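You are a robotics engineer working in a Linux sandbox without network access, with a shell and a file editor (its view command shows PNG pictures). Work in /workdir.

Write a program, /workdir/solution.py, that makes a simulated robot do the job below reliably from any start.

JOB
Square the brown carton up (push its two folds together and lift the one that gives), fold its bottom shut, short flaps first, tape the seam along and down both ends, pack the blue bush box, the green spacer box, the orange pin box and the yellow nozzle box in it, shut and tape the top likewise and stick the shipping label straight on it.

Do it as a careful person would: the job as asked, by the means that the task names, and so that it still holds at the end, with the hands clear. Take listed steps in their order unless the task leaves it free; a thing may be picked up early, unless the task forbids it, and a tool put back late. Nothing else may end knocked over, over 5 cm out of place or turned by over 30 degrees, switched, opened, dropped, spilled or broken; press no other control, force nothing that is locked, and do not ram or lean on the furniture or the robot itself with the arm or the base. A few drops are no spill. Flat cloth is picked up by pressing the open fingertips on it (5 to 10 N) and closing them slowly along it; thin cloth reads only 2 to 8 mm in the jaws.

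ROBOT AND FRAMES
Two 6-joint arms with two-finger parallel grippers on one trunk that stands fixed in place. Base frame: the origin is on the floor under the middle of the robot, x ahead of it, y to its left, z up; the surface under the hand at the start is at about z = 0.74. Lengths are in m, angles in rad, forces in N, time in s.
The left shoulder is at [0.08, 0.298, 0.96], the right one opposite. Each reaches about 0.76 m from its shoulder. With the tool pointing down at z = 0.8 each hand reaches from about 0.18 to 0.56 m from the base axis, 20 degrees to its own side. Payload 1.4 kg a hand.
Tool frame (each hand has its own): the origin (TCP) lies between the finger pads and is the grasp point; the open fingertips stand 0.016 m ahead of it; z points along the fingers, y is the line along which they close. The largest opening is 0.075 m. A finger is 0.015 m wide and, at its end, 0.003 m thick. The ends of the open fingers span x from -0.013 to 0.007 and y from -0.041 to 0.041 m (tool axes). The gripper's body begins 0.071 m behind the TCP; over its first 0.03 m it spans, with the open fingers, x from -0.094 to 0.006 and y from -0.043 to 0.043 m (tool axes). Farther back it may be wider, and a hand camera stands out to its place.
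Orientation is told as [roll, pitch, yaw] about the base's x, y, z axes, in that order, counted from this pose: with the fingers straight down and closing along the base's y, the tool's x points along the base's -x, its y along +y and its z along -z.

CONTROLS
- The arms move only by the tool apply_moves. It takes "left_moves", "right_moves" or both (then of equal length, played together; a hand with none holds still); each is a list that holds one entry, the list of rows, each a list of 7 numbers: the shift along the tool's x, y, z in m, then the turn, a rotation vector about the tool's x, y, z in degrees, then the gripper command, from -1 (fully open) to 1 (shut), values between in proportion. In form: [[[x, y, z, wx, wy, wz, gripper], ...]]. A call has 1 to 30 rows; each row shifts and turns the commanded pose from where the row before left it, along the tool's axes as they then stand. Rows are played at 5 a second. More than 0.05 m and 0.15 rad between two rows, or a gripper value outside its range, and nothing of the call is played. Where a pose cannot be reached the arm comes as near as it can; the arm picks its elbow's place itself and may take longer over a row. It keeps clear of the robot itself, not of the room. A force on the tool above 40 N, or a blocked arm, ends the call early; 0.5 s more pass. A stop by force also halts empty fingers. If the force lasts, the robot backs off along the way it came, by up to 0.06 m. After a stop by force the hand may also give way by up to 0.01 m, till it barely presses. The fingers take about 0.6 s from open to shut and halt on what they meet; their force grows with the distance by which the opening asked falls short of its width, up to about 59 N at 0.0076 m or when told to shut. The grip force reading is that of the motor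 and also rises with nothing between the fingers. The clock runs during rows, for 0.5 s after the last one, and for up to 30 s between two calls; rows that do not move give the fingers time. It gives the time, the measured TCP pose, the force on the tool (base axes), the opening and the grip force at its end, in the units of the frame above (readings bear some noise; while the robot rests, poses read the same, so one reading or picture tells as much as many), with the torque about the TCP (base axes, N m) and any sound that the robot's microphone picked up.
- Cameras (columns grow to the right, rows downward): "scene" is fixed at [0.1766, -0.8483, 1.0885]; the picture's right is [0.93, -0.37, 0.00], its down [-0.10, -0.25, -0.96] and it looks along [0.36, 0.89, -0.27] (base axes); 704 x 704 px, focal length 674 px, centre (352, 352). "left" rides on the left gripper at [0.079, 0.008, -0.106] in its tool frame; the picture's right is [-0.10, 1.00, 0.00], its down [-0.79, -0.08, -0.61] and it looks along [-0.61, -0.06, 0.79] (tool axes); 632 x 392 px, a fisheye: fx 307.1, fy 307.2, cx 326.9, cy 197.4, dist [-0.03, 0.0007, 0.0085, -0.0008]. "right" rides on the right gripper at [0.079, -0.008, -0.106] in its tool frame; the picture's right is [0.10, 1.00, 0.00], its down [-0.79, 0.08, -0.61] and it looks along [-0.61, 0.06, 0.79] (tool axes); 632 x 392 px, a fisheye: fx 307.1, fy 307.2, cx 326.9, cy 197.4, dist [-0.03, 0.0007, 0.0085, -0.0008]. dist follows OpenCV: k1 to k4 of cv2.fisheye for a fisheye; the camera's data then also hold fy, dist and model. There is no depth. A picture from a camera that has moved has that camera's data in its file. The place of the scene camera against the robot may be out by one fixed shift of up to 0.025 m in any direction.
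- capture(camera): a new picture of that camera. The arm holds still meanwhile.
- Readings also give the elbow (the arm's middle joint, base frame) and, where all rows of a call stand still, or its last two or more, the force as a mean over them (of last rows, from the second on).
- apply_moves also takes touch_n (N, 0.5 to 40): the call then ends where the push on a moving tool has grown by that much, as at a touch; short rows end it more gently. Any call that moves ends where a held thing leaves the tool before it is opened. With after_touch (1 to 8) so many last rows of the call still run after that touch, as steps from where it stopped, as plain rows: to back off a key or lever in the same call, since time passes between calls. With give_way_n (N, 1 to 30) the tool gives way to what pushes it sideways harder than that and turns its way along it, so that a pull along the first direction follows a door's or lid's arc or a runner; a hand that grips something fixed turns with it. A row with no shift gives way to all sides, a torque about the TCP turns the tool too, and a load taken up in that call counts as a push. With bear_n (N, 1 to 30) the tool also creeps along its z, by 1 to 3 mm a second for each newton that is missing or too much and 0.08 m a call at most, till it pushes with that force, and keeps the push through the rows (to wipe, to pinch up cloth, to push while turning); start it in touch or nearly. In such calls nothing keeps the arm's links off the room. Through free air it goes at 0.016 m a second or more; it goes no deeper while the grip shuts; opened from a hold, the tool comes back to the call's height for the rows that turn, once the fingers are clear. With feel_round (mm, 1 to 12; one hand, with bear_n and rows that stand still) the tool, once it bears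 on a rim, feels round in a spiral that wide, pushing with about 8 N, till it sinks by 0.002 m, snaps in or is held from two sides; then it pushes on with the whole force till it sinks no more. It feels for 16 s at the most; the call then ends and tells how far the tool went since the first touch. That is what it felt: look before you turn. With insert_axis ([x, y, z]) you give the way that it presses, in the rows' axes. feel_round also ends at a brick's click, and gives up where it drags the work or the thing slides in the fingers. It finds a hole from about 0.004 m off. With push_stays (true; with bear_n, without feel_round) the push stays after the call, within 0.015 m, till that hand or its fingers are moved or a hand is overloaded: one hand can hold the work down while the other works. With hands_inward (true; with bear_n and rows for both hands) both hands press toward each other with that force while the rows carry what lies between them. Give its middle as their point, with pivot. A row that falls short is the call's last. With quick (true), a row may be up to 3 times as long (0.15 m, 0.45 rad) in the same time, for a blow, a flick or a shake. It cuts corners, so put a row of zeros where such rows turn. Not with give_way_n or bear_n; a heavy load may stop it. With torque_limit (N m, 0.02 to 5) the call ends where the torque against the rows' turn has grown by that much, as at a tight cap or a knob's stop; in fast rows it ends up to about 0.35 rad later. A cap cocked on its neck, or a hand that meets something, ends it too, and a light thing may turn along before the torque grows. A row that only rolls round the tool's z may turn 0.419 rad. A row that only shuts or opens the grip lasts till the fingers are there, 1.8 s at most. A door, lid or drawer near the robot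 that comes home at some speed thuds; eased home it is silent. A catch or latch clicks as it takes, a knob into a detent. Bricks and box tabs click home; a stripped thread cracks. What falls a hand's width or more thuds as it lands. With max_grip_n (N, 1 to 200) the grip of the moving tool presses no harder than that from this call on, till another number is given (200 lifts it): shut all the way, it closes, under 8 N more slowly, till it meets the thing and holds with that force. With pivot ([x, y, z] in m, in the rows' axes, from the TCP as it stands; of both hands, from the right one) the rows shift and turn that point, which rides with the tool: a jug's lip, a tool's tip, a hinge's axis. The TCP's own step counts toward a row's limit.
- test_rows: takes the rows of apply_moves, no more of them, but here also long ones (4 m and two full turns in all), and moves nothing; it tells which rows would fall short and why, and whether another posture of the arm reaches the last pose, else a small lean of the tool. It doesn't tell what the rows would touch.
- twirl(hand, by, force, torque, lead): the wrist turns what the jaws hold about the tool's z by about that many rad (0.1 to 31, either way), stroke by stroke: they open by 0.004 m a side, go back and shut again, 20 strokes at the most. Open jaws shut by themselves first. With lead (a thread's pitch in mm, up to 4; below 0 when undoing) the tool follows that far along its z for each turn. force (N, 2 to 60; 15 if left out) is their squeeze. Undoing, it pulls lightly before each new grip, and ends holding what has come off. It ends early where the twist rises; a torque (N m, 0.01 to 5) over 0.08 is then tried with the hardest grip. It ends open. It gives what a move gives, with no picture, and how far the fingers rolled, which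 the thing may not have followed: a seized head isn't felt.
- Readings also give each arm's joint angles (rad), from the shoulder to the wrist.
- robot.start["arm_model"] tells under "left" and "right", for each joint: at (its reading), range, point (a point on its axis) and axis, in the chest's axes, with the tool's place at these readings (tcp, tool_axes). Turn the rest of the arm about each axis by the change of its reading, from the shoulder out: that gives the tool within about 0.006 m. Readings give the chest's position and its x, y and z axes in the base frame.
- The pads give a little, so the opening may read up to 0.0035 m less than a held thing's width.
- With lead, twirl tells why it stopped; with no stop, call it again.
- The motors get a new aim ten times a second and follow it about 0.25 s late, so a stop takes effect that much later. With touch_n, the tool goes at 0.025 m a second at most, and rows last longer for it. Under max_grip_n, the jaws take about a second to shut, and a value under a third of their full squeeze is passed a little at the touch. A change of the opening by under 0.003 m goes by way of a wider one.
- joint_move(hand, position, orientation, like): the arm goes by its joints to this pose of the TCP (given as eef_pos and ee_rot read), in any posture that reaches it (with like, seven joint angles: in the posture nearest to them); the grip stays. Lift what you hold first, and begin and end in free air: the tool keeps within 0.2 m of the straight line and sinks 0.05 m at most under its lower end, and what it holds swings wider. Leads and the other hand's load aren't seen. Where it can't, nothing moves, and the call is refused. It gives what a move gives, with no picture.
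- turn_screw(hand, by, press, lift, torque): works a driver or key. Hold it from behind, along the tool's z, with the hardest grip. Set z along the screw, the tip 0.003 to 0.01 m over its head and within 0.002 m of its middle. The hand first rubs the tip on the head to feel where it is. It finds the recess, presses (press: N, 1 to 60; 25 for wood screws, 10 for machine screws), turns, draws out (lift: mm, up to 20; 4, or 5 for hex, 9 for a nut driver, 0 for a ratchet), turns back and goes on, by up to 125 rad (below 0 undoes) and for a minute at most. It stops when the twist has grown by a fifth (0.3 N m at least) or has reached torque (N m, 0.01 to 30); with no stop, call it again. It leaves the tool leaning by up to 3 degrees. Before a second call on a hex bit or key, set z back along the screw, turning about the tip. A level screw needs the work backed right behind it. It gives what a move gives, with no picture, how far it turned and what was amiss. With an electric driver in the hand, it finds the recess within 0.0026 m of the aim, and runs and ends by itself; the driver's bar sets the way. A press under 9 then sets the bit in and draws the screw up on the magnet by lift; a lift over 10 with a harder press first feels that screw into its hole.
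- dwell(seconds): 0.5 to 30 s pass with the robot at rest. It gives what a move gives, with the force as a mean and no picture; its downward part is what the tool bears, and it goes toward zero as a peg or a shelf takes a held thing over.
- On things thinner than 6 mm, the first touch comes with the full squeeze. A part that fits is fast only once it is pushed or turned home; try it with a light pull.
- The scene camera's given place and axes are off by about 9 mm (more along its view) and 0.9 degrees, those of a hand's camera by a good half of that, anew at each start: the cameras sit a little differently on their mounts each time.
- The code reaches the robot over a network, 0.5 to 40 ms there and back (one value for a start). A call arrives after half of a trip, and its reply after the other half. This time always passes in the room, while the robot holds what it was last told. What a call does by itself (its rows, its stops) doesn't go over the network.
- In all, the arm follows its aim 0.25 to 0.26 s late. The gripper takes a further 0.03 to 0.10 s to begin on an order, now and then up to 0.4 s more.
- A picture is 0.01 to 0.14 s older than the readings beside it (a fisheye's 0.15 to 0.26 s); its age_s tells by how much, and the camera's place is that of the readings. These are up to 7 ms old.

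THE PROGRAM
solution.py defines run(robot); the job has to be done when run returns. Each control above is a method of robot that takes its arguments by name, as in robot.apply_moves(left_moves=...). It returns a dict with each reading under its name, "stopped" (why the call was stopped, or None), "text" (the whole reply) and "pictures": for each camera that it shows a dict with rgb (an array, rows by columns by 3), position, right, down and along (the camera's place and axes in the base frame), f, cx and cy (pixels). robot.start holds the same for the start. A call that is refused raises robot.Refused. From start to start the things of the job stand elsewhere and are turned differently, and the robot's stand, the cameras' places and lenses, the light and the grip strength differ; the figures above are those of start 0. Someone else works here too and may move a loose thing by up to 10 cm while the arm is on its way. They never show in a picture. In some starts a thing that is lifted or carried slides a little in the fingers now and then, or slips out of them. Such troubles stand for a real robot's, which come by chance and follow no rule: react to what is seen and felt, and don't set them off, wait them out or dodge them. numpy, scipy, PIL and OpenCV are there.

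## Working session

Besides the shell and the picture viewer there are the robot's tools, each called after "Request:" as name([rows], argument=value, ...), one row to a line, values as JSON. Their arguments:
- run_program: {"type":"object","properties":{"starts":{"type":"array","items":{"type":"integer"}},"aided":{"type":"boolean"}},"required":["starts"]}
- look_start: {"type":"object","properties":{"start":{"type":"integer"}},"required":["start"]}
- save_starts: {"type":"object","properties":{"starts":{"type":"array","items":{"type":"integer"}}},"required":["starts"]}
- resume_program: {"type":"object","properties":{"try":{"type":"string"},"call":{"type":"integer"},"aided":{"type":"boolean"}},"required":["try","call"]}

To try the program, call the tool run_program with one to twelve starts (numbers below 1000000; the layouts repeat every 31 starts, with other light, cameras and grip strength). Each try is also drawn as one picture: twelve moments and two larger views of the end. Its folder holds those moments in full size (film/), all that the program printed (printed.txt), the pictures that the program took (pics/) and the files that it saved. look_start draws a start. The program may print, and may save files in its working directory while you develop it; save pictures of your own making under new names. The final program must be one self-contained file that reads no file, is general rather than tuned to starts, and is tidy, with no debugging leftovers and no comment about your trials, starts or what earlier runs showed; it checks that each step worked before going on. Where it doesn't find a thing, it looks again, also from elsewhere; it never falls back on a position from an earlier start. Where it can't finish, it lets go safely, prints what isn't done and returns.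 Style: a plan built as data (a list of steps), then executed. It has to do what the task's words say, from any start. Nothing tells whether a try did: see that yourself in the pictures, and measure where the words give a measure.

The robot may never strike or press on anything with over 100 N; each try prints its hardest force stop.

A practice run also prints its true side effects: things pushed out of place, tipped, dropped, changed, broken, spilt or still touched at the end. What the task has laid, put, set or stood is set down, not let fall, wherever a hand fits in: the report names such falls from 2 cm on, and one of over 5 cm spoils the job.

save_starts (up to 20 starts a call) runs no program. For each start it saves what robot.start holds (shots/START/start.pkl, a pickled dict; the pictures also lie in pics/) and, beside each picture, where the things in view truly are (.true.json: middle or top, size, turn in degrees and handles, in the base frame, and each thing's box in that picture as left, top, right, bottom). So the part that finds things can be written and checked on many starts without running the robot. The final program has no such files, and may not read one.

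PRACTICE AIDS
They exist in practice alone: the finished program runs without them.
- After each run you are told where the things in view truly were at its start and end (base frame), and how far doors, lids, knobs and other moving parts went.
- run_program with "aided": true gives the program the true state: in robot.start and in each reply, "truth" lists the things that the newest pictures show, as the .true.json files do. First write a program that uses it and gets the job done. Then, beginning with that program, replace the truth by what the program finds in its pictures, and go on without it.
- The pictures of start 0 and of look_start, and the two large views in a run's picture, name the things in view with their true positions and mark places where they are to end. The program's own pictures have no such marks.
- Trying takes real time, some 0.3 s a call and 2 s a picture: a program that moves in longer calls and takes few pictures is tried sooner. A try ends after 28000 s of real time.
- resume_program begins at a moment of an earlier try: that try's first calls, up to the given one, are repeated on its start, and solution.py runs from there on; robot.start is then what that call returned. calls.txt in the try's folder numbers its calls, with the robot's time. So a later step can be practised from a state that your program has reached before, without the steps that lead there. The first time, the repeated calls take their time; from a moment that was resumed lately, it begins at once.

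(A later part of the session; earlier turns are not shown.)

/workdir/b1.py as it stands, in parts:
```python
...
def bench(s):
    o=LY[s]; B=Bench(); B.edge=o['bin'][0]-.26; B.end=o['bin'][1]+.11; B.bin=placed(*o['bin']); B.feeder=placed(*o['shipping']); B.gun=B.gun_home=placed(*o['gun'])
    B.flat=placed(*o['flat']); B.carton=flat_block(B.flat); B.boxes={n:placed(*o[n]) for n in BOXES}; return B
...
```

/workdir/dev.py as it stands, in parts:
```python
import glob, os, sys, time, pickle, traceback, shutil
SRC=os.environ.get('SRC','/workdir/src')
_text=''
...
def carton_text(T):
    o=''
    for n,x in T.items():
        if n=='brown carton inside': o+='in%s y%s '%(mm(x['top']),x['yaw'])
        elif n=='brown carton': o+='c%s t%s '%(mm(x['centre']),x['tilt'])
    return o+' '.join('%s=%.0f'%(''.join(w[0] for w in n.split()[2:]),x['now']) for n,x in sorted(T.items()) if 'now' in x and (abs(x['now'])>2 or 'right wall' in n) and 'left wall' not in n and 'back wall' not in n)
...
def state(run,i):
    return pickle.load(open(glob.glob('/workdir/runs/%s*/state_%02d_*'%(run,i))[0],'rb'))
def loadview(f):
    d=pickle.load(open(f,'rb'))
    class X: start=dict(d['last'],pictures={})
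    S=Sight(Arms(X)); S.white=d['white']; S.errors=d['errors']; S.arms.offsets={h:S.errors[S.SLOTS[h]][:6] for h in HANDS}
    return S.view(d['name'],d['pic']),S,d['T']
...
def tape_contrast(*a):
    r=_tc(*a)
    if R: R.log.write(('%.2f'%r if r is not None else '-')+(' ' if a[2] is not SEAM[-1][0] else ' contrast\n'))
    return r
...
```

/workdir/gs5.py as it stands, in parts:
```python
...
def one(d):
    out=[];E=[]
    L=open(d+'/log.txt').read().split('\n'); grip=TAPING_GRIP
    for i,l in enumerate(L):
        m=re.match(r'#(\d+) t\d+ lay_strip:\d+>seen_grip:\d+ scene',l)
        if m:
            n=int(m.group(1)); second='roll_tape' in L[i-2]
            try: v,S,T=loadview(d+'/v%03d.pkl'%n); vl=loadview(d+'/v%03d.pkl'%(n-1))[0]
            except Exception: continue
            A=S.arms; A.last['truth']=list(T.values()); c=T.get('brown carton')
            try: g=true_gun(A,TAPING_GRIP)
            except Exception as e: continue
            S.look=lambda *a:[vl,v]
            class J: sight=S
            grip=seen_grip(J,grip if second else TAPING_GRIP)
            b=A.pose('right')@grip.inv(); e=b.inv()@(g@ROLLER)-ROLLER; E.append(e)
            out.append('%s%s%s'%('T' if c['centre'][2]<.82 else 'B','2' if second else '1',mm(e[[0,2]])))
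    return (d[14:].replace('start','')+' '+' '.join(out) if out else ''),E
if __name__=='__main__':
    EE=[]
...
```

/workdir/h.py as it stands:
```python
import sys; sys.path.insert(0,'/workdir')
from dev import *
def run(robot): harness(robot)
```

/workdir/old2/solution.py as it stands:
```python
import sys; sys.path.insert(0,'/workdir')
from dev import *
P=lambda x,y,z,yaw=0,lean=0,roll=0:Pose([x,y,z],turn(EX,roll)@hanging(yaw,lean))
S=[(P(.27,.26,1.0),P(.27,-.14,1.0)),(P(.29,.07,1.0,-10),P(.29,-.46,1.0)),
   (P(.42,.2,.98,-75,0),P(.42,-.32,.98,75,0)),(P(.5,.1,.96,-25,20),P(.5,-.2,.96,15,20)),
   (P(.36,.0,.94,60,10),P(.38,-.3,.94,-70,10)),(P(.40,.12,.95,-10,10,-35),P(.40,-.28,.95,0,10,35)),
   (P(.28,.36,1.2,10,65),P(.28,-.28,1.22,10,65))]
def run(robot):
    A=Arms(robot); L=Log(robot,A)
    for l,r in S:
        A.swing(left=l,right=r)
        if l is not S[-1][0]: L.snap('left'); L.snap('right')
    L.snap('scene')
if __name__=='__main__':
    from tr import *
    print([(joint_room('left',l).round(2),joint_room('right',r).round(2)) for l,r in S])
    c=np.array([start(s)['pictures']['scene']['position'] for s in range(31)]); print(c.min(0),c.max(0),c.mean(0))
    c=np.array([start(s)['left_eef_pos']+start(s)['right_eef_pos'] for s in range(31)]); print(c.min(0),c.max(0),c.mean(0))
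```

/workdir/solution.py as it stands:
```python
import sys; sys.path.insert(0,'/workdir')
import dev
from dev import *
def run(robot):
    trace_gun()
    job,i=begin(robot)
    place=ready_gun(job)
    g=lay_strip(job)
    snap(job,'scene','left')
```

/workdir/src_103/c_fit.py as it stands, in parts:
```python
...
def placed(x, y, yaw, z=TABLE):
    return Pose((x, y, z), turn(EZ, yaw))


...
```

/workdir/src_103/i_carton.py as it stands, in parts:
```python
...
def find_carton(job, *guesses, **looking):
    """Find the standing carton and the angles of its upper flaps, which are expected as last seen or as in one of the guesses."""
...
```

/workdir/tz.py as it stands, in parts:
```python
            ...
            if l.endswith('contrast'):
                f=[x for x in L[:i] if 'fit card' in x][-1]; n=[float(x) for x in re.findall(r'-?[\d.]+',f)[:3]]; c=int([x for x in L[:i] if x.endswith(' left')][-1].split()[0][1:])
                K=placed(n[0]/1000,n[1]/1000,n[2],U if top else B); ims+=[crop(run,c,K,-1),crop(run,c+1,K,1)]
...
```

```bash
cd /workdir && cat > it.py <<'E'
import sys,re; sys.path.insert(0,'/workdir')
from dev import *
from multiprocessing import Pool
def one(d):
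    out=[]
    L=open(d+'/log.txt').read().split('\n')
    for i,l in enumerate(L):
        m=re.match(r'#(\d+) t\d+ tape_seam:\d+>is_taped:\d+ scene',l)
        if m and 'fit card' in L[i+1]:
            n=int(m.group(1)); V=[loadview(d+'/v%03d.pkl'%k) for k in (n-2,n-1,n)]; S=V[-1][1]; c=V[-1][2].get('brown carton'); V=[v[0] for v in V]
            x,y=map(float,L[i+1].split('[')[1].strip('] ').split()); yaw=float(L[i+1].split('[')[2].split(',')[0])
            job=state(d[14:],6 if c['centre'][2]>.82 else 14)[0]; job.sight=S; job.bench.standing=placed(x/1000,y/1000,yaw,job.bench.standing.p[2])
            find_carton(job,SHUT,SPRUNG[-1],views=V)
            C=[tape_contrast(V,job.bench.standing,*s) for s in SEAM]
            out.append(''.join('-' if c is None else '%d'%min(9,max(0,(c-1)*10)) for c in C))
    return d[14:].replace('start','')+' '+' '.join(out)
if __name__=='__main__':
    for o in Pool(4).map(one,sorted(sum([glob.glob('/workdir/runs/%s*'%a) for a in sys.argv[1:]],[]))): print(o)
E
python3 it.py 102_ 103_
```

```text
102_1 999988777699999655
102_126 999999999999999544 999999999999893444
102_127 999998777199899454 999999999999889444
102_128 999887999999999988
102_129 999999999999999987 999999999999778654
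102_130 999988778899899654 999899999999773665
102_137 
102_138 999999999999899887 999999999999789654
102_139 999987766799788766 999988799999677554
102_142 
102_145 999999999989999876
102_148 988777669989889988 999999999999888755
103_128 999989999999999988 999999999999775765
103_137 999999999999999755 999999999999876654
103_145 999999999999888544 999999999999987544 999999999989764544
103_155 999988777899999754 999999999999789444
103_162 999988766669999886 998887666559671665
103_163 999987666687999988 000000000009088654 000000000009089654 000000000009788654 000000000009888654 000000000009788654
103_164 998889999999999866 999999999999789533
103_165 999999999999999987 999999999999877654
103_166 998987667799999555 980000000009799444 999988789009799443 999998789009799444 999988779999799534
103_167 999987767399899654 999999999999789654
103_171 998876666788999998 998889999999879655
103_172 999987666799878555 999899999999765443
```

```bash
cd /workdir && cat src/l_pack.py src/h_boxes.py
```

```text
FLOOR = TABLE + 0.008
# Side and box underneath: two stacks in the far half leave room to crease the near flap inward.
STACKS = {"blue": (-1, None), "green": (1, None), "orange": (-1, "blue"), "yellow": (1, "green")}


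def way_into_carton(bench, name, hold):
    """The hand's way down to the box's place in the carton, leaning over as far as its reach demands."""
    side, below = STACKS[name]
    carton, tip = bench.standing, hold @ TIP
    place = placed(*(carton @ vec(0.066, 0.035 * side, 0))[:2], carton.yaw, FLOOR + (bench.sizes[below][2] if below else 0))
    way = []
    for lift in np.linspace(carton.p[2] + FLAP + 0.04 - place.p[2], 0, 6):
        poses = [place @ fingertip(tip + lift * EZ, turn(EX, 5 * side) @ turn(EY, -more) @ hold.R) for more in range(0, 40, 2)]
        way.append(first_in_reach("left", poses, 0.11))
    return way


def is_inside(job, name):
    """Look down into the carton: whether the box's colour shows within its opening."""
    carton = job.bench.standing
    job.travel("left", watching("left", carton @ vec(0.03, 0, -0.06), carton @ vec(-0.03, 0.01, 0.15))[0], OPENING)
    view, = job.sight.look("left")
    opening = view.paint([carton @ rectangle(*box_area((LONG, SHORT)))])
    return np.sum(opening & view.mask(name) & ~view.hidden) > 150


def pack(job, name):
    bench = job.bench
    for _ in range(8):
        job.travel("right", watching("right", bench.standing.p, bench.standing @ vec(0, -0.2, 0.18))[0], OPENING)
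        grasp = next(bench.grasps("left", name, bench.boxes[name], PACKING_WAYS, bench.obstacles(name)), None)
        if not grasp:
            if not shift_a_box(job, [name]) and not shift_a_box(job, list(bench.boxes)):
                break
        elif take_box(job, "left", name, grasp):
            job.travel("left", way_into_carton(bench, name, grasp[2])[0])
            if holds_box(job, "left", name):
                find_carton(job, free=("right",))
            set_box(job, "left", name, way_into_carton(bench, name, grasp[2]))
            last_held = job.arms.pose("left").p
            if is_inside(job, name):
                return
            find_fallen(job, "left", name, grasp[0].p, last_held)
    raise Failed(f"the {name} box cannot be packed")


BOX_GRIP = 25


def box_balls(size):
    """Balls that fill a box, about the middle of its underside."""
    radius = min(size[1:]) / 2
    x, y = size[0] / 2 - 0.7 * radius, size[1] / 2 - 0.7 * radius
    return np.array([(a * x, b * y, radius, radius) for a in (-1, 0, 1) for b in (-1, 1)])


def holds_box(job, hand, name):
    return -0.007 < job.arms.width(hand) - job.bench.sizes[name][1] < 0.011


def spot_tumbled(job, name, views, near):
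    """The shape of a box that may lie on any of its sides, or None."""
    bench, (a, b, c) = job.bench, BOXES[name]
    found = []
    for form in (((a, b, c), True), ((a, b, c), False), ((a, c, b), False), ((b, c, a), False)):
        bench.sizes[name], bench.label_up[name] = form
        shape = job.spot(name, views, near, 0.25)
        found.append((shape.agreement + 0.05 * form[1] if shape else 0, form, shape))
    agreement, (bench.sizes[name], bench.label_up[name]), shape = max(found, key=lambda entry: entry[0])
    return shape if agreement > 0.5 else None


def find_fallen(job, hand, name, taken, missed):
    """Look for a box that has slipped out of the fingers between where it was taken and where it was missed."""
    for count, share in enumerate((0.5, 0, 1, 0.5, 0.5)):
        near = placed(*(taken + share * (missed - taken))[:2], 0)
        job.go_and_see(hand, near.p, 0.28 + 0.03 * count, elsewhere=count > 0)
        views = job.sight.look(hand)
        shape = spot_tumbled(job, name, views, near)
        if shape:
            job.go_and_see(hand, shape.place.p, 0.27, elsewhere=True)
            both = spot_tumbled(job, name, views + job.sight.look(hand), shape.place)
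            shape = both or (shape.agreement > 0.85 and spot_tumbled(job, name, views, shape.place))
        if shape:
            job.bench.boxes[name] = shape.place
            return
    raise Failed(f"the {name} box has slipped out and is not to be seen")


def take_box(job, hand, name, grasp):
    """Grip and lift the box; False where it has been moved meanwhile or does not stay in the fingers."""
    arms, bench = job.arms, job.bench
    pose, gap, hold = grasp
    planned = bench.boxes[name]
    job.travel(hand, backed_off(pose, 0.07), gap)
    seen = job.find(name, hand, planned)
    bench.boxes[name] = seen = placed(*seen.p[:2], planned.yaw + wrap(seen.yaw - planned.yaw, 180), seen.p[2])
    if not planned.is_near(seen, 0.015, 0.14):
        return False
    pose = seen @ planned.inv() @ pose
    if arms.lag(hand, pose) > 0.09:
        job.travel(hand, backed_off(pose, 0.07), gap)
    arms.go(hand, backed_off(pose, 0.04), speed=0.1)
    if arms.go(hand, pose, touch_n=18) and arms.lag(hand, pose) > 0.008:
        bench.blocked.append(pose)
    else:
        arms.play([{hand + "_gap": 0.0}], max_grip_n=BOX_GRIP)
    if holds_box(job, hand, name):
        arms.go(hand, pose.moved(0.012 * EZ), backed_off(pose, 0.03).moved(0.012 * EZ), speed=0.1)
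    if not holds_box(job, hand, name):
        if arms.gap[hand] < 0.027 < arms.width(hand):
            arms.go(hand, pose.moved(0.012 * EZ), pose, touch_n=8)
        arms.play([{hand + "_gap": gap, "rows": 3}, {hand: backed_off(pose, 0.07)}])
        find_fallen(job, hand, name, seen.p, seen.p)
        return False
    job.loads[hand] = carried(hold.inv(), box_balls(bench.sizes[name]))
    del bench.boxes[name]
    return True


def set_box(job, hand, name, way):
    """Carry the held box through the given poses to its place and let go; False where it slips out."""
    arms, bench = job.arms, job.bench
    moves = (partial(job.travel, hand, way[0]),
             partial(arms.go, hand, *way[1:-1], way[-1].moved(0.016 * EZ), speed=0.1),
             partial(arms.go, hand, way[-1].moved(-0.004 * EZ), touch_n=10))
    for move in moves:
        if holds_box(job, hand, name):
            move()
    arrived = holds_box(job, hand, name)
    job.loads[hand] = None
    arms.play([{hand + "_gap": bench.sizes[name][1] + 0.014, "rows": 3}] + [{hand: pose} for pose in way[-2::-1]] * arrived,
              speed=0.12, max_grip_n=200)
    return arrived


def shift_a_box(job, names):
    """Move one of the named boxes to a better place; False where there is no way to."""
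    bench = job.bench
    routes = ((hand, name, bench.route_for(name, hand)) for hand, name in product(HANDS, names))
    hand, name, route = next((found for found in routes if found[2]), (None, None, None))
    if not route:
        return False
    grasp, place = route
    job.travel(HANDS[hand == "left"], resting(HANDS[hand == "left"]))
    if take_box(job, hand, name, grasp):
        if set_box(job, hand, name, [backed_off(place @ grasp[2], d) for d in (0.055, 0)]):
            bench.boxes[name] = place
        else:
            find_fallen(job, hand, name, grasp[0].p, job.arms.pose(hand).p)
    return True


def make_room(job):
    """Set aside the boxes that lie where the carton needs room, or where they could not be taken later."""
    bench = job.bench
    for _ in range(16):
        if not shift_a_box(job, [name for name, place in bench.boxes.items()
                                 if bench.in_the_way(name, place) or not bench.handy(name, place)]):
            break
    if any(bench.in_the_way(name, place, -0.01) for name, place in bench.boxes.items()):
        raise Failed("there is no way to clear the boxes away from the carton")
```

```bash
cd /workdir && cp h.py solution.py && rm -rf src_106 && cp -r src src_106 && df -h . | tail -1
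```

```text
/dev/vda        252G   28G   54G  35% /
```

Request:
run_program(starts=[174,175,177,178,180,181,182,183,184,185,187,204], aided=true)

```text
start 174: the program ran to its end; ended at 1041 s after 682 calls; force stops 0; side effects: none; picture: runs/106_start174/film.png
truly, at the start (base frame, m): brown carton middle [0.495, -0.23, 0.742], turned -94.0 degrees; blue bush box middle [0.328, -0.015, 0.759], turned -53.0 degrees; brown carton inside top [0.451, -0.226, 0.828], turned -94.0 degrees; green spacer box middle [0.382, 0.097, 0.757], turned -25.0 degrees; orange pin box middle [0.449, -0.015, 0.755], turned 79.0 degrees; yellow nozzle box middle [0.517, 0.093, 0.758], turned 22.0 degrees; shipping label middle [0.606, 0.015, 0.815], turned -97.0 degrees; brown carton left bottom flap middle [0.408, -0.188, 0.749], turned to 0.0 degrees (shut 90.0, open 0.0); brown carton front bottom flap middle [0.402, -0.223, 0.742], turned to 0.0 degrees (shut 90.0, open 0.0); notes bin middle [0.52, 0.265, 0.802], turned -90.0 degrees; brown carton left wall middle [0.498, -0.195, 0.749], turned to 2.0 degrees (shut 90.0, open 0.0); brown carton back bottom flap middle [0.389, -0.392, 0.752], turned to 0.0 degrees (shut 90.0, open 0.0); brown carton right bottom flap middle [0.39, -0.428, 0.745], turned to -0.0 degrees (shut 90.0, open 0.0); brown carton back wall middle [0.483, -0.399, 0.752], turned to 178.0 degrees (shut 90.0, open 0.0); brown carton left top flap middle [0.587, -0.201, 0.749], turned to 0.0 degrees (shut 90.0, open 0.0); brown carton right wall middle [0.48, -0.434, 0.745], turned to 2.0 degrees (shut 90.0, open 0.0)
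truly, at the end (base frame, m): brown carton middle [0.371, -0.202, 0.792], turned 154.0 degrees; shipping label middle [0.384, -0.167, 0.845], turned -118.0 degrees; brown carton front top flap middle [0.39, -0.163, 0.843], turned to 90.1 degrees (shut 90.0, open 0.0); brown carton right top flap middle [0.337, -0.089, 0.833], turned to 98.0 degrees (shut 90.0, open 0.0); brown carton left top flap middle [0.479, -0.158, 0.839], turned to 89.8 degrees (shut 90.0, open 0.0); brown carton back top flap middle [0.427, -0.084, 0.843], turned to 90.1 degrees (shut 90.0, open 0.0); brown carton front bottom flap middle [0.39, -0.163, 0.742], turned to 90.0 degrees (shut 90.0, open 0.0); brown carton right wall middle [0.298, -0.07, 0.792], turned to 89.5 degrees (shut 90.0, open 0.0); brown carton left wall middle [0.518, -0.176, 0.792], turned to 89.5 degrees (shut 90.0, open 0.0); notes bin middle [0.52, 0.265, 0.802], turned -90.0 degrees; brown carton back wall middle [0.445, -0.045, 0.792], turned to 90.5 degrees (shut 90.0, open 0.0)
truly, parts that move: brown carton left bottom flap turns from 90 (shut) to 0 (open) degrees: 0 at the start, 0 to 163.8 on the way, 89.7 at the end; brown carton front bottom flap turns from 90 (shut) to 0 (open) degrees: 0 at the start, -2.4 to 90.3 on the way, 90 at the end; brown carton left wall turns from 90 (shut) to 0 (open) degrees: 2 at the start, 2 to 135 on the way, 89.5 at the end; brown carton back bottom flap turns from 90 (shut) to 0 (open) degrees: 0 at the start, -1.5 to 90.3 on the way, 90 at the end; brown carton right bottom flap turns from 90 (shut) to 0 (open) degrees: -0 at the start, -0 to 99.1 on the way, 89.7 at the end; brown carton back wall turns from 90 (shut) to 0 (open) degrees: 178 at the start, 45 to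 178 on the way, 90.5 at the end; brown carton left top flap turns from 90 (shut) to 0 (open) degrees: 0 at the start, 0 to 98.6 on the way, 89.8 at the end; brown carton right wall turns from 90 (shut) to 0 (open) degrees: 2 at the start, 2 to 135 on the way, 89.5 at the end
0#21 1#56 2#105 3#125 4#136 5#242 6#330 7#371 8#382 9#400 10#418 11#437 12#455 13#551 14#628 15#649 16#677 17#682 DONE 682 [384 -167 845] [3 -31 5] [76 114 0] y0.1 t0 [0.845, 0.845] tip [-330 354 163] w74.9

start 175: the program ran to its end; ended at 971 s after 624 calls; force stops 0; side effects: none; picture: runs/106_start175/film.png
truly, at the start (base frame, m): brown carton middle [0.417, -0.159, 0.742], turned -98.0 degrees; blue bush box middle [0.322, 0.041, 0.759], turned 54.0 degrees; brown carton inside top [0.372, -0.153, 0.828], turned -98.0 degrees; green spacer box middle [0.373, 0.164, 0.757], turned 10.0 degrees; orange pin box middle [0.446, 0.052, 0.755], turned -117.0 degrees; yellow nozzle box middle [0.494, 0.185, 0.758], turned 6.0 degrees; shipping label middle [0.674, 0.098, 0.815], turned -93.0 degrees; brown carton left bottom flap middle [0.333, -0.111, 0.749], turned to 0.0 degrees (shut 90.0, open 0.0); brown carton front bottom flap middle [0.324, -0.146, 0.742], turned to 0.0 degrees (shut 90.0, open 0.0); brown carton left wall middle [0.422, -0.124, 0.749], turned to 2.0 degrees (shut 90.0, open 0.0); brown carton back bottom flap middle [0.299, -0.314, 0.752], turned to 0.0 degrees (shut 90.0, open 0.0); brown carton left top flap middle [0.511, -0.137, 0.749], turned to 0.0 degrees (shut 90.0, open 0.0); brown carton front top flap middle [0.509, -0.173, 0.742], turned to 0.0 degrees (shut 90.0, open 0.0); brown carton back wall middle [0.392, -0.327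, 0.752], turned to 178.0 degrees (shut 90.0, open 0.0); brown carton right bottom flap middle [0.298, -0.349, 0.745], turned to -0.0 degrees (shut 90.0, open 0.0); brown carton right wall middle [0.387, -0.362, 0.745], turned to 2.0 degrees (shut 90.0, open 0.0)
truly, at the end (base frame, m): brown carton middle [0.388, -0.206, 0.792], turned 155.0 degrees; shipping label middle [0.409, -0.165, 0.845], turned -116.0 degrees; brown carton front top flap middle [0.407, -0.167, 0.843], turned to 90.2 degrees (shut 90.0, open 0.0); brown carton right top flap middle [0.352, -0.092, 0.833], turned to 97.7 degrees (shut 90.0, open 0.0); brown carton left top flap middle [0.494, -0.162, 0.839], turned to 89.9 degrees (shut 90.0, open 0.0); notes bin middle [0.52, 0.315, 0.802], turned -90.0 degrees; brown carton right wall middle [0.313, -0.075, 0.792], turned to 88.4 degrees (shut 90.0, open 0.0); brown carton back top flap middle [0.44, -0.087, 0.843], turned to 90.1 degrees (shut 90.0, open 0.0); brown carton front bottom flap middle [0.407, -0.167, 0.742], turned to 90.0 degrees (shut 90.0, open 0.0); brown carton left wall middle [0.533, -0.179, 0.792], turned to 88.4 degrees (shut 90.0, open 0.0); brown carton back bottom flap middle [0.44, -0.087, 0.742], turned to 90.0 degrees (shut 90.0, open 0.0); brown carton back wall middle [0.459, -0.048, 0.792], turned to 91.6 degrees (shut 90.0, open 0.0); red tape gun middle [0.519, -0.582, 0.769], turned 10.0 degrees
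truly, parts that move: brown carton left bottom flap turns from 90 (shut) to 0 (open) degrees: 0 at the start, 0 to 163.2 on the way, 89.7 at the end; brown carton front bottom flap turns from 90 (shut) to 0 (open) degrees: 0 at the start, -2.9 to 90.3 on the way, 90 at the end; brown carton left wall turns from 90 (shut) to 0 (open) degrees: 2 at the start, 2 to 135 on the way, 88.4 at the end; brown carton back bottom flap turns from 90 (shut) to 0 (open) degrees: 0 at the start, -1.5 to 90.3 on the way, 90 at the end; brown carton left top flap turns from 90 (shut) to 0 (open) degrees: 0 at the start, 0 to 100.3 on the way, 89.9 at the end; brown carton front top flap turns from 90 (shut) to 0 (open) degrees: 0 at the start, -1.3 to 90.3 on the way, 90.2 at the end; brown carton back wall turns from 90 (shut) to 0 (open) degrees: 178 at the start, 45 to 178 on the way, 91.6 at the end; brown carton right bottom flap turns from 90 (shut) to 0 (open) degrees: -0 at the start, -0 to 105.4 on the way, 89.7 at the end
0#21 1#44 2#73 3#92 4#113 5#209 6#297 7#333 8#334 9#352 10#371 11#389 12#407 13#503 14#580 15#591 16#619 17#624 DONE 624 [409 -165 845] [-1 -37 5] [76 114 0] y-0.8 t0 [0.844, 0.845] tip [-331 352 167] w74.9

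start 177: the program ran to its end; ended at 1024 s after 651 calls; force stops 0; side effects: none; picture: runs/106_start177/film.png
truly, at the start (base frame, m): blue bush box middle [0.431, 0.242, 0.759], turned 151.0 degrees; brown carton inside top [0.432, -0.206, 0.828], turned -79.0 degrees; green spacer box middle [0.573, 0.008, 0.757], turned 175.0 degrees; orange pin box middle [0.557, 0.134, 0.755], turned 170.0 degrees; yellow nozzle box middle [0.737, -0.049, 0.758], turned 84.0 degrees; shipping label middle [0.726, 0.076, 0.815], turned -96.0 degrees; brown carton left bottom flap middle [0.381, -0.18, 0.749], turned to 0.0 degrees (shut 90.0, open 0.0); brown carton front bottom flap middle [0.384, -0.215, 0.742], turned to 0.0 degrees (shut 90.0, open 0.0); brown carton left wall middle [0.469, -0.163, 0.749], turned to 2.0 degrees (shut 90.0, open 0.0); brown carton back bottom flap middle [0.415, -0.382, 0.752], turned to 0.0 degrees (shut 90.0, open 0.0); brown carton left top flap middle [0.558, -0.146, 0.749], turned to 0.0 degrees (shut 90.0, open 0.0); brown carton front top flap middle [0.568, -0.18, 0.742], turned to 0.0 degrees (shut 90.0, open 0.0); brown carton right bottom flap middle [0.426, -0.416, 0.745], turned to -0.0 degrees (shut 90.0, open 0.0); brown carton back wall middle [0.508, -0.365, 0.752], turned to 178.0 degrees (shut 90.0, open 0.0); brown carton right wall middle [0.514, -0.399, 0.745], turned to 2.0 degrees (shut 90.0, open 0.0)
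truly, at the end (base frame, m): brown carton middle [0.421, -0.169, 0.792], turned 152.0 degrees; shipping label middle [0.446, -0.125, 0.845], turned -119.0 degrees; brown carton front top flap middle [0.441, -0.131, 0.843], turned to 90.2 degrees (shut 90.0, open 0.0); brown carton right top flap middle [0.392, -0.055, 0.835], turned to 94.9 degrees (shut 90.0, open 0.0); brown carton left top flap middle [0.531, -0.13, 0.839], turned to 89.9 degrees (shut 90.0, open 0.0); brown carton right wall middle [0.354, -0.035, 0.792], turned to 89.8 degrees (shut 90.0, open 0.0); brown carton front bottom flap middle [0.441, -0.131, 0.742], turned to 90.0 degrees (shut 90.0, open 0.0); brown carton back top flap middle [0.482, -0.054, 0.843], turned to 90.1 degrees (shut 90.0, open 0.0); brown carton left wall middle [0.569, -0.15, 0.792], turned to 89.8 degrees (shut 90.0, open 0.0); notes bin middle [0.62, 0.265, 0.802], turned -90.0 degrees; brown carton back bottom flap middle [0.482, -0.054, 0.742], turned to 90.0 degrees (shut 90.0, open 0.0)
truly, parts that move: brown carton left bottom flap turns from 90 (shut) to 0 (open) degrees: 0 at the start, 0 to 159 on the way, 89.7 at the end; brown carton front bottom flap turns from 90 (shut) to 0 (open) degrees: 0 at the start, -2.6 to 90.3 on the way, 90 at the end; brown carton left wall turns from 90 (shut) to 0 (open) degrees: 2 at the start, 2 to 135 on the way, 89.8 at the end; brown carton back bottom flap turns from 90 (shut) to 0 (open) degrees: 0 at the start, -1.5 to 90.3 on the way, 90 at the end; brown carton left top flap turns from 90 (shut) to 0 (open) degrees: 0 at the start, 0 to 100.9 on the way, 89.9 at the end; brown carton front top flap turns from 90 (shut) to 0 (open) degrees: 0 at the start, -1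 to 90.3 on the way, 90.2 at the end; brown carton right bottom flap turns from 90 (shut) to 0 (open) degrees: -0 at the start, -0 to 104.4 on the way, 89.7 at the end; brown carton back wall turns from 90 (shut) to 0 (open) degrees: 178 at the start, 45 to 178 on the way, 90.2 at the end
0#21 1#67 2#96 3#114 4#125 5#221   NOTE #280 t430 lay_strip:283>roll_tape:251 right hand out of reach, : row 1 (row 1: the arm would meet the other arm; short by 0.004 m and 0.
6#310 7#349 8#360 9#378 10#396 11#414 12#432 13#528 14#607 15#618 16#646 17#651 DONE 651 [446 -125 845] [5 -33 5] [76 114 0] y-0.9 t0 [0.845, 0.845] tip [-361 289 161] w74.7

start 178: the program ran to its end; ended at 943 s after 615 calls; force stops 0; side effects: none; picture: runs/106_start178/film.png
truly, at the start (base frame, m): brown carton middle [0.481, -0.101, 0.742], turned -69.0 degrees; blue bush box middle [0.393, 0.102, 0.759], turned 24.0 degrees; brown carton inside top [0.44, -0.116, 0.828], turned -69.0 degrees; green spacer box middle [0.476, 0.233, 0.757], turned 111.0 degrees; orange pin box middle [0.499, 0.115, 0.755], turned -62.0 degrees; yellow nozzle box middle [0.598, 0.188, 0.758], turned -23.0 degrees; shipping label middle [0.72, 0.116, 0.815], turned -78.0 degrees; brown carton left bottom flap middle [0.385, -0.1, 0.749], turned to 0.0 degrees (shut 90.0, open 0.0); brown carton front bottom flap middle [0.394, -0.134, 0.742], turned to 0.0 degrees (shut 90.0, open 0.0); brown carton left wall middle [0.469, -0.068, 0.749], turned to 2.0 degrees (shut 90.0, open 0.0); brown carton back bottom flap middle [0.454, -0.293, 0.752], turned to 0.0 degrees (shut 90.0, open 0.0); brown carton right bottom flap middle [0.47, -0.324, 0.745], turned to -0.0 degrees (shut 90.0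, open 0.0); brown carton back wall middle [0.542, -0.259, 0.752], turned to 178.0 degrees (shut 90.0, open 0.0); brown carton left top flap middle [0.553, -0.036, 0.749], turned to 0.0 degrees (shut 90.0, open 0.0); brown carton front top flap middle [0.569, -0.067, 0.742], turned to 0.0 degrees (shut 90.0, open 0.0); brown carton right wall middle [0.555, -0.292, 0.745], turned to 2.0 degrees (shut 90.0, open 0.0)
truly, at the end (base frame, m): brown carton middle [0.391, -0.207, 0.792], turned 155.0 degrees; brown carton inside top [0.427, -0.128, 0.748], turned 155.0 degrees; shipping label middle [0.411, -0.164, 0.845], turned -116.0 degrees; brown carton front top flap middle [0.409, -0.167, 0.843], turned to 90.2 degrees (shut 90.0, open 0.0); brown carton right top flap middle [0.354, -0.093, 0.834], turned to 97.0 degrees (shut 90.0, open 0.0); brown carton left top flap middle [0.496, -0.161, 0.839], turned to 89.9 degrees (shut 90.0, open 0.0); brown carton right wall middle [0.314, -0.076, 0.792], turned to 88.4 degrees (shut 90.0, open 0.0); brown carton back top flap middle [0.441, -0.086, 0.843], turned to 90.1 degrees (shut 90.0, open 0.0); brown carton front bottom flap middle [0.409, -0.167, 0.742], turned to 90.0 degrees (shut 90.0, open 0.0); brown carton left wall middle [0.536, -0.177, 0.792], turned to 88.4 degrees (shut 90.0, open 0.0); notes bin middle [0.57, 0.365, 0.802], turned -90.0 degrees; red tape gun middle [0.518, -0.489, 0.769], turned 4.0 degrees; brown carton back bottom flap middle [0.441, -0.086, 0.742], turned to 90.0 degrees (shut 90.0, open 0.0); brown carton back wall middle [0.459, -0.047, 0.792], turned to 91.6 degrees (shut 90.0, open 0.0)
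truly, parts that move: brown carton left bottom flap turns from 90 (shut) to 0 (open) degrees: 0 at the start, 0 to 161.8 on the way, 89.7 at the end; brown carton front bottom flap turns from 90 (shut) to 0 (open) degrees: 0 at the start, -2.6 to 90.3 on the way, 90 at the end; brown carton left wall turns from 90 (shut) to 0 (open) degrees: 2 at the start, 2 to 135 on the way, 88.4 at the end; brown carton back bottom flap turns from 90 (shut) to 0 (open) degrees: 0 at the start, -1.1 to 90.3 on the way, 90 at the end; brown carton right bottom flap turns from 90 (shut) to 0 (open) degrees: -0 at the start, -0 to 102.4 on the way, 89.7 at the end; brown carton back wall turns from 90 (shut) to 0 (open) degrees: 178 at the start, 45 to 178 on the way, 91.6 at the end; brown carton left top flap turns from 90 (shut) to 0 (open) degrees: 0 at the start, 0 to 99.8 on the way, 89.9 at the end; brown carton front top flap turns from 90 (shut) to 0 (open) degrees: 0 at the start, -1.1 to 90.3 on the way, 90.2 at the end
0#21 1#33 2#62 3#82 4#93 5#189 6#277 7#314 8#325 9#344 10#362 11#380 12#398 13#494 14#571 15#582 16#610 17#615 DONE 615 [411 -164 845] [2 -29 5] [76 114 0] y-0.7 t0 [0.844, 0.845] tip [-331 360 163] w75.1

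start 180: the program ran to its end; ended at 994 s after 628 calls; force stops 0; side effects: none; picture: runs/106_start180/film.png
truly, at the start (base frame, m): brown carton middle [0.45, -0.095, 0.742], turned -90.0 degrees; blue bush box middle [0.469, 0.175, 0.759], turned 85.0 degrees; brown carton inside top [0.405, -0.095, 0.828], turned -90.0 degrees; green spacer box middle [0.338, 0.102, 0.757], turned 144.0 degrees; orange pin box middle [0.495, 0.058, 0.755], turned -78.0 degrees; yellow nozzle box middle [0.311, 0.283, 0.758], turned -106.0 degrees; shipping label middle [0.62, 0.155, 0.815], turned -90.0 degrees; brown carton back bottom flap middle [0.356, -0.265, 0.752], turned to 0.0 degrees (shut 90.0, open 0.0); brown carton front bottom flap middle [0.356, -0.095, 0.742], turned to 0.0 degrees (shut 90.0, open 0.0); brown carton left bottom flap middle [0.36, -0.06, 0.749], turned to 0.0 degrees (shut 90.0, open 0.0); brown carton back wall middle [0.45, -0.265, 0.752], turned to 178.0 degrees (shut 90.0, open 0.0); brown carton right bottom flap middle [0.36, -0.3, 0.745], turned to -0.0 degrees (shut 90.0, open 0.0); brown carton left wall middle [0.45, -0.06, 0.749], turned to 2.0 degrees (shut 90.0, open 0.0); brown carton right wall middle [0.45, -0.3, 0.745], turned to 2.0 degrees (shut 90.0, open 0.0); brown carton back top flap middle [0.544, -0.265, 0.752], turned to 0.0 degrees (shut 90.0, open 0.0); brown carton front top flap middle [0.544, -0.095, 0.742], turned to 0.0 degrees (shut 90.0, open 0.0)
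truly, at the end (base frame, m): brown carton middle [0.378, -0.213, 0.792], turned 152.0 degrees; shipping label middle [0.402, -0.17, 0.845], turned -120.0 degrees; brown carton front top flap middle [0.399, -0.175, 0.843], turned to 90.2 degrees (shut 90.0, open 0.0); brown carton right top flap middle [0.348, -0.097, 0.835], turned to 95.7 degrees (shut 90.0, open 0.0); brown carton left top flap middle [0.486, -0.174, 0.839], turned to 89.9 degrees (shut 90.0, open 0.0); brown carton back top flap middle [0.436, -0.096, 0.843], turned to 90.1 degrees (shut 90.0, open 0.0); brown carton right wall middle [0.31, -0.078, 0.792], turned to 88.4 degrees (shut 90.0, open 0.0); brown carton front bottom flap middle [0.399, -0.175, 0.742], turned to 90.0 degrees (shut 90.0, open 0.0); notes bin middle [0.52, 0.365, 0.802], turned -90.0 degrees; brown carton left wall middle [0.525, -0.193, 0.792], turned to 88.4 degrees (shut 90.0, open 0.0); red tape gun middle [0.475, -0.507, 0.769], turned 10.0 degrees; brown carton back wall middle [0.456, -0.058, 0.792], turned to 91.6 degrees (shut 90.0, open 0.0)
truly, parts that move: brown carton back bottom flap turns from 90 (shut) to 0 (open) degrees: 0 at the start, -0.1 to 90.3 on the way, 90 at the end; brown carton front bottom flap turns from 90 (shut) to 0 (open) degrees: 0 at the start, -1.5 to 90.3 on the way, 90 at the end; brown carton left bottom flap turns from 90 (shut) to 0 (open) degrees: 0 at the start, 0 to 159.8 on the way, 89.7 at the end; brown carton back wall turns from 90 (shut) to 0 (open) degrees: 178 at the start, 45 to 178 on the way, 91.6 at the end; brown carton right bottom flap turns from 90 (shut) to 0 (open) degrees: -0 at the start, -0 to 100.2 on the way, 89.7 at the end; brown carton left wall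 turns from 90 (shut) to 0 (open) degrees: 2 at the start, 2 to 135 on the way, 88.4 at the end; brown carton right wall turns from 90 (shut) to 0 (open) degrees: 2 at the start, 2 to 135 on the way, 88.4 at the end; brown carton back top flap turns from 90 (shut) to 0 (open) degrees: 0 at the start, -1.5 to 90.3 on the way, 90.1 at the end
0#21 1#45 2#75 3#95 4#106 5#202 6#290 7#328 8#339 9#357 10#375 11#393 12#411 13#507 14#584 15#595 16#623 17#628 DONE 628 [402 -170 845] [3 -34 5] [76 114 0] y-1.9 t0 [0.845, 0.845] tip [-344 348 164] w75.0

start 181: the program ran to its end; ended at 1013 s after 658 calls; force stops 0; side effects: none; picture: runs/106_start181/film.png
truly, at the start (base frame, m): brown carton middle [0.48, -0.205, 0.742], turned -75.0 degrees; blue bush box middle [0.457, 0.002, 0.759], turned 176.0 degrees; brown carton inside top [0.437, -0.217, 0.828], turned -75.0 degrees; green spacer box middle [0.43, 0.169, 0.757], turned -56.0 degrees; orange pin box middle [0.633, -0.02, 0.755], turned 93.0 degrees; yellow nozzle box middle [0.604, 0.108, 0.758], turned 130.0 degrees; shipping label middle [0.746, 0.049, 0.815], turned -97.0 degrees; brown carton left bottom flap middle [0.384, -0.194, 0.749], turned to 0.0 degrees (shut 90.0, open 0.0); brown carton front bottom flap middle [0.389, -0.229, 0.742], turned to 0.0 degrees (shut 90.0, open 0.0); brown carton left wall middle [0.471, -0.171, 0.749], turned to 2.0 degrees (shut 90.0, open 0.0); brown carton left top flap middle [0.558, -0.148, 0.749], turned to 0.0 degrees (shut 90.0, open 0.0); brown carton back bottom flap middle [0.433, -0.394, 0.752], turned to 0.0 degrees (shut 90.0, open 0.0); brown carton front top flap middle [0.57, -0.181, 0.742], turned to 0.0 degrees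 (shut 90.0, open 0.0); brown carton back wall middle [0.524, -0.369, 0.752], turned to 178.0 degrees (shut 90.0, open 0.0); brown carton right bottom flap middle [0.446, -0.426, 0.745], turned to -0.0 degrees (shut 90.0, open 0.0); brown carton right wall middle [0.533, -0.403, 0.745], turned to 2.0 degrees (shut 90.0, open 0.0)
truly, at the end (base frame, m): brown carton middle [0.428, -0.162, 0.792], turned 154.0 degrees; shipping label middle [0.447, -0.12, 0.845], turned -117.0 degrees; brown carton front top flap middle [0.447, -0.123, 0.843], turned to 90.2 degrees (shut 90.0, open 0.0); brown carton right top flap middle [0.393, -0.048, 0.835], turned to 96.1 degrees (shut 90.0, open 0.0); brown carton left top flap middle [0.534, -0.118, 0.839], turned to 89.9 degrees (shut 90.0, open 0.0); brown carton right wall middle [0.354, -0.03, 0.792], turned to 88.3 degrees (shut 90.0, open 0.0); brown carton front bottom flap middle [0.447, -0.123, 0.742], turned to 90.0 degrees (shut 90.0, open 0.0); brown carton back top flap middle [0.48, -0.043, 0.843], turned to 90.1 degrees (shut 90.0, open 0.0); brown carton left wall middle [0.573, -0.136, 0.792], turned to 88.3 degrees (shut 90.0, open 0.0); notes bin middle [0.62, 0.265, 0.802], turned -90.0 degrees; red tape gun middle [0.545, -0.554, 0.769], turned 10.0 degrees
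truly, parts that move: brown carton left bottom flap turns from 90 (shut) to 0 (open) degrees: 0 at the start, 0 to 160.4 on the way, 89.7 at the end; brown carton front bottom flap turns from 90 (shut) to 0 (open) degrees: 0 at the start, -1.9 to 90.3 on the way, 90 at the end; brown carton left wall turns from 90 (shut) to 0 (open) degrees: 2 at the start, 2 to 135 on the way, 88.3 at the end; brown carton left top flap turns from 90 (shut) to 0 (open) degrees: 0 at the start, 0 to 100.6 on the way, 89.9 at the end; brown carton back bottom flap turns from 90 (shut) to 0 (open) degrees: 0 at the start, -0.4 to 90.3 on the way, 90 at the end; brown carton front top flap turns from 90 (shut) to 0 (open) degrees: 0 at the start, -1.4 to 90.3 on the way, 90.2 at the end; brown carton back wall turns from 90 (shut) to 0 (open) degrees: 178 at the start, 45 to 178 on the way, 91.7 at the end; brown carton right bottom flap turns from 90 (shut) to 0 (open) degrees: -0 at the start, -0 to 103.8 on the way, 89.7 at the end
0#21 1#55 2#84 3#103 4#114 5#233 6#321 7#358 8#369 9#387 10#405 11#423 12#441 13#537 14#614 15#625 16#653 17#658 DONE 658 [447 -120 845] [2 -34 5] [76 114 0] y-0.0 t0 [0.845, 0.845] tip [-356 286 160] w75.1

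start 182: the program ran to its end; ended at 1008 s after 644 calls; force stops 0; side effects: none; picture: runs/106_start182/film.png
truly, at the start (base frame, m): blue bush box middle [0.284, 0.082, 0.759], turned -174.0 degrees; brown carton inside top [0.447, -0.143, 0.828], turned -98.0 degrees; green spacer box middle [0.271, 0.262, 0.757], turned -12.0 degrees; orange pin box middle [0.448, 0.053, 0.755], turned -95.0 degrees; yellow nozzle box middle [0.495, 0.163, 0.758], turned 65.0 degrees; shipping label middle [0.604, 0.065, 0.815], turned -77.0 degrees; brown carton left bottom flap middle [0.407, -0.102, 0.749], turned to 0.0 degrees (shut 90.0, open 0.0); brown carton front bottom flap middle [0.398, -0.136, 0.742], turned to 0.0 degrees (shut 90.0, open 0.0); brown carton back bottom flap middle [0.374, -0.304, 0.752], turned to 0.0 degrees (shut 90.0, open 0.0); brown carton left wall middle [0.496, -0.115, 0.749], turned to 2.0 degrees (shut 90.0, open 0.0); brown carton right bottom flap middle [0.373, -0.34, 0.745], turned to -0.0 degrees (shut 90.0, open 0.0); brown carton back wall middle [0.467, -0.318, 0.752], turned to 178.0 degrees (shut 90.0, open 0.0); notes bin middle [0.47, 0.315, 0.802], turned -90.0 degrees; brown carton right wall middle [0.462, -0.353, 0.745], turned to 2.0 degrees (shut 90.0, open 0.0); brown carton left top flap middle [0.585, -0.128, 0.749], turned to 0.0 degrees (shut 90.0, open 0.0); brown carton front top flap middle [0.584, -0.163, 0.742], turned to 0.0 degrees (shut 90.0, open 0.0)
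truly, at the end (base frame, m): brown carton middle [0.375, -0.201, 0.792], turned 153.0 degrees; shipping label middle [0.392, -0.153, 0.845], turned -119.0 degrees; brown carton front top flap middle [0.395, -0.162, 0.843], turned to 90.2 degrees (shut 90.0, open 0.0); notes bin middle [0.47, 0.315, 0.802], turned -90.0 degrees; brown carton right top flap middle [0.342, -0.086, 0.833], turned to 97.9 degrees (shut 90.0, open 0.0); brown carton left top flap middle [0.482, -0.159, 0.839], turned to 89.9 degrees (shut 90.0, open 0.0); brown carton back top flap middle [0.43, -0.082, 0.843], turned to 90.1 degrees (shut 90.0, open 0.0); brown carton front bottom flap middle [0.395, -0.162, 0.742], turned to 90.0 degrees (shut 90.0, open 0.0); brown carton right wall middle [0.304, -0.067, 0.792], turned to 88.3 degrees (shut 90.0, open 0.0); brown carton left wall middle [0.521, -0.177, 0.792], turned to 88.3 degrees (shut 90.0, open 0.0); brown carton back wall middle [0.449, -0.044, 0.792], turned to 91.7 degrees (shut 90.0, open 0.0); red tape gun middle [0.471, -0.592, 0.769], turned 1.0 degrees
truly, parts that move: brown carton left bottom flap turns from 90 (shut) to 0 (open) degrees: 0 at the start, 0 to 163.7 on the way, 89.7 at the end; brown carton front bottom flap turns from 90 (shut) to 0 (open) degrees: 0 at the start, -1.5 to 90.3 on the way, 90 at the end; brown carton back bottom flap turns from 90 (shut) to 0 (open) degrees: 0 at the start, -0.1 to 90.3 on the way, 90 at the end; brown carton left wall turns from 90 (shut) to 0 (open) degrees: 2 at the start, 2 to 135 on the way, 88.3 at the end; brown carton right bottom flap turns from 90 (shut) to 0 (open) degrees: -0 at the start, -0 to 105.8 on the way, 89.7 at the end; brown carton back wall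 turns from 90 (shut) to 0 (open) degrees: 178 at the start, 45 to 178 on the way, 91.7 at the end; brown carton right wall turns from 90 (shut) to 0 (open) degrees: 2 at the start, 2 to 135 on the way, 88.3 at the end; brown carton left top flap turns from 90 (shut) to 0 (open) degrees: 0 at the start, 0 to 98.4 on the way, 89.9 at the end
0#21 1#22 2#51 3#71 4#82 5#178 6#266 7#306 8#317 9#335 10#364 11#383 12#401 13#497   NOTE #503 t774 lay_strip:270>travel:78 stopped in row 14 (right hand): the held thing left the tool
14#600 15#611 16#639 17#644 DONE 644 [392 -153 845] [-8 -32 5] [76 114 0] y-1.3 t0 [0.845, 0.845] tip [-334 341 162] w74.9

start 183: the program ran to its end; ended at 972 s after 629 calls; force stops 0; side effects: none; picture: runs/106_start183/film.png
truly, at the start (base frame, m): brown carton middle [0.408, -0.129, 0.742], turned -78.0 degrees; blue bush box middle [0.445, 0.084, 0.759], turned 123.0 degrees; brown carton inside top [0.364, -0.139, 0.828], turned -78.0 degrees; green spacer box middle [0.392, 0.24, 0.757], turned 25.0 degrees; orange pin box middle [0.567, 0.111, 0.755], turned -116.0 degrees; yellow nozzle box middle [0.492, 0.211, 0.758], turned 154.0 degrees; shipping label middle [0.696, 0.16, 0.815], turned -73.0 degrees; brown carton left bottom flap middle [0.313, -0.114, 0.749], turned to 0.0 degrees (shut 90.0, open 0.0); brown carton front bottom flap middle [0.316, -0.149, 0.742], turned to 0.0 degrees (shut 90.0, open 0.0); brown carton left wall middle [0.4, -0.095, 0.749], turned to 2.0 degrees (shut 90.0, open 0.0); brown carton left top flap middle [0.488, -0.076, 0.749], turned to 0.0 degrees (shut 90.0, open 0.0); brown carton front top flap middle [0.5, -0.11, 0.742], turned to 0.0 degrees (shut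 90.0, open 0.0); brown carton back bottom flap middle [0.352, -0.315, 0.752], turned to 0.0 degrees (shut 90.0, open 0.0); brown carton back wall middle [0.444, -0.296, 0.752], turned to 178.0 degrees (shut 90.0, open 0.0); brown carton right bottom flap middle [0.363, -0.349, 0.745], turned to -0.0 degrees (shut 90.0, open 0.0); brown carton right wall middle [0.451, -0.33, 0.745], turned to 2.0 degrees (shut 90.0, open 0.0)
truly, at the end (base frame, m): brown carton middle [0.383, -0.209, 0.792], turned 155.0 degrees; brown carton inside top [0.42, -0.131, 0.748], turned 155.0 degrees; shipping label middle [0.401, -0.174, 0.845], turned -117.0 degrees; brown carton front top flap middle [0.401, -0.17, 0.843], turned to 90.1 degrees (shut 90.0, open 0.0); brown carton right top flap middle [0.347, -0.096, 0.833], turned to 98.0 degrees (shut 90.0, open 0.0); brown carton left top flap middle [0.489, -0.165, 0.839], turned to 89.9 degrees (shut 90.0, open 0.0); brown carton back top flap middle [0.436, -0.09, 0.843], turned to 90.1 degrees (shut 90.0, open 0.0); brown carton right wall middle [0.308, -0.078, 0.792], turned to 88.8 degrees (shut 90.0, open 0.0); brown carton left wall middle [0.529, -0.182, 0.792], turned to 88.8 degrees (shut 90.0, open 0.0); notes bin middle [0.57, 0.365, 0.802], turned -90.0 degrees; brown carton back bottom flap middle [0.436, -0.09, 0.742], turned to 90.0 degrees (shut 90.0, open 0.0); brown carton back wall middle [0.454, -0.051, 0.792], turned to 91.2 degrees (shut 90.0, open 0.0); red tape gun middle [0.582, -0.489, 0.769], turned 27.0 degrees
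truly, parts that move: brown carton left bottom flap turns from 90 (shut) to 0 (open) degrees: 0 at the start, 0 to 160.6 on the way, 89.7 at the end; brown carton front bottom flap turns from 90 (shut) to 0 (open) degrees: 0 at the start, -1.9 to 90.3 on the way, 90 at the end; brown carton left wall turns from 90 (shut) to 0 (open) degrees: 2 at the start, 2 to 135 on the way, 88.8 at the end; brown carton left top flap turns from 90 (shut) to 0 (open) degrees: 0 at the start, 0 to 98.4 on the way, 89.9 at the end; brown carton front top flap turns from 90 (shut) to 0 (open) degrees: 0 at the start, -1.5 to 90.3 on the way, 90.1 at the end; brown carton back bottom flap turns from 90 (shut) to 0 (open) degrees: 0 at the start, -3.7 to 90.3 on the way, 90 at the end; brown carton back wall turns from 90 (shut) to 0 (open) degrees: 178 at the start, 45 to 178 on the way, 91.2 at the end; brown carton right bottom flap turns from 90 (shut) to 0 (open) degrees: -0 at the start, -0 to 100 on the way, 89.7 at the end
0#24 1#25 2#54 3#72 4#83 5#179 6#268 7#305 8#316 9#334 10#363 11#382   NOTE #389 t637 pack:37>take_box:65 stopped in row 3 (left hand): the held thing left the tool
12#412 13#508 14#585 15#596 16#624 17#629 DONE 629 [401 -174 845] [7 -32 5] [76 114 0] y0.4 t0 [0.845, 0.845] tip [-339 356 161] w75.0

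start 184: the program ran to its end; ended at 1060 s after 682 calls; force stops 0; side effects: none; picture: runs/106_start184/film.png
truly, at the start (base frame, m): brown carton middle [0.441, -0.219, 0.742], turned -89.0 degrees; blue bush box middle [0.378, -0.01, 0.759], turned 111.0 degrees; brown carton inside top [0.396, -0.22, 0.828], turned -89.0 degrees; green spacer box middle [0.389, 0.14, 0.757], turned -17.0 degrees; orange pin box middle [0.729, -0.054, 0.755], turned -53.0 degrees; yellow nozzle box middle [0.511, 0.016, 0.758], turned -34.0 degrees; shipping label middle [0.648, 0.107, 0.815], turned -101.0 degrees; brown carton left bottom flap middle [0.35, -0.186, 0.749], turned to 0.0 degrees (shut 90.0, open 0.0); brown carton front bottom flap middle [0.347, -0.221, 0.742], turned to 0.0 degrees (shut 90.0, open 0.0); brown carton left wall middle [0.44, -0.184, 0.749], turned to 2.0 degrees (shut 90.0, open 0.0); brown carton back bottom flap middle [0.35, -0.391, 0.752], turned to 0.0 degrees (shut 90.0, open 0.0); brown carton back wall middle [0.444, -0.389, 0.752], turned to 178.0 degrees (shut 90.0, open 0.0); brown carton right bottom flap middle [0.355, -0.426, 0.745], turned to -0.0 degrees (shut 90.0, open 0.0); brown carton left top flap middle [0.53, -0.183, 0.749], turned to 0.0 degrees (shut 90.0, open 0.0); brown carton front top flap middle [0.535, -0.218, 0.742], turned to 0.0 degrees (shut 90.0, open 0.0); brown carton right wall middle [0.445, -0.425, 0.745], turned to 2.0 degrees (shut 90.0, open 0.0)
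truly, at the end (base frame, m): brown carton middle [0.387, -0.251, 0.792], turned 165.0 degrees; shipping label middle [0.396, -0.208, 0.845], turned -105.0 degrees; brown carton front top flap middle [0.398, -0.209, 0.843], turned to 90.2 degrees (shut 90.0, open 0.0); brown carton right top flap middle [0.33, -0.145, 0.834], turned to 96.7 degrees (shut 90.0, open 0.0); brown carton right wall middle [0.289, -0.135, 0.792], turned to 88.5 degrees (shut 90.0, open 0.0); brown carton back top flap middle [0.416, -0.124, 0.843], turned to 90.1 degrees (shut 90.0, open 0.0); brown carton front bottom flap middle [0.398, -0.209, 0.742], turned to 90.0 degrees (shut 90.0, open 0.0); brown carton back wall middle [0.426, -0.082, 0.792], turned to 91.5 degrees (shut 90.0, open 0.0); notes bin middle [0.57, 0.265, 0.802], turned -90.0 degrees
truly, parts that move: brown carton left bottom flap turns from 90 (shut) to 0 (open) degrees: 0 at the start, 0 to 164 on the way, 89.7 at the end; brown carton front bottom flap turns from 90 (shut) to 0 (open) degrees: 0 at the start, -2.2 to 90.3 on the way, 90 at the end; brown carton left wall turns from 90 (shut) to 0 (open) degrees: 2 at the start, 2 to 135 on the way, 88.5 at the end; brown carton back bottom flap turns from 90 (shut) to 0 (open) degrees: 0 at the start, -0.1 to 90.3 on the way, 90 at the end; brown carton back wall turns from 90 (shut) to 0 (open) degrees: 178 at the start, 45 to 178 on the way, 91.5 at the end; brown carton right bottom flap turns from 90 (shut) to 0 (open) degrees: -0 at the start, -0 to 101.9 on the way, 89.7 at the end; brown carton left top flap turns from 90 (shut) to 0 (open) degrees: 0 at the start, 0 to 99.3 on the way, 89.9 at the end; brown carton front top flap turns from 90 (shut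) to 0 (open) degrees: 0 at the start, -0.6 to 90.3 on the way, 90.2 at the end
0#21 1#66 2#95 3#114 4#125 5#221 6#309 7#346 8#357 9#375 10#394 11#412 12#431 13#527 14#604 15#615   NOTE #667 t1024 run:3>stick_label:152 left hand out of reach, : row 11 (row 11: the arm would meet the other arm; short by 0.039 m and 0 the left forearm lean
  NOTE #668 t1028 stick_label:154>travel:78 the left forearm leant on something, up to 4 N
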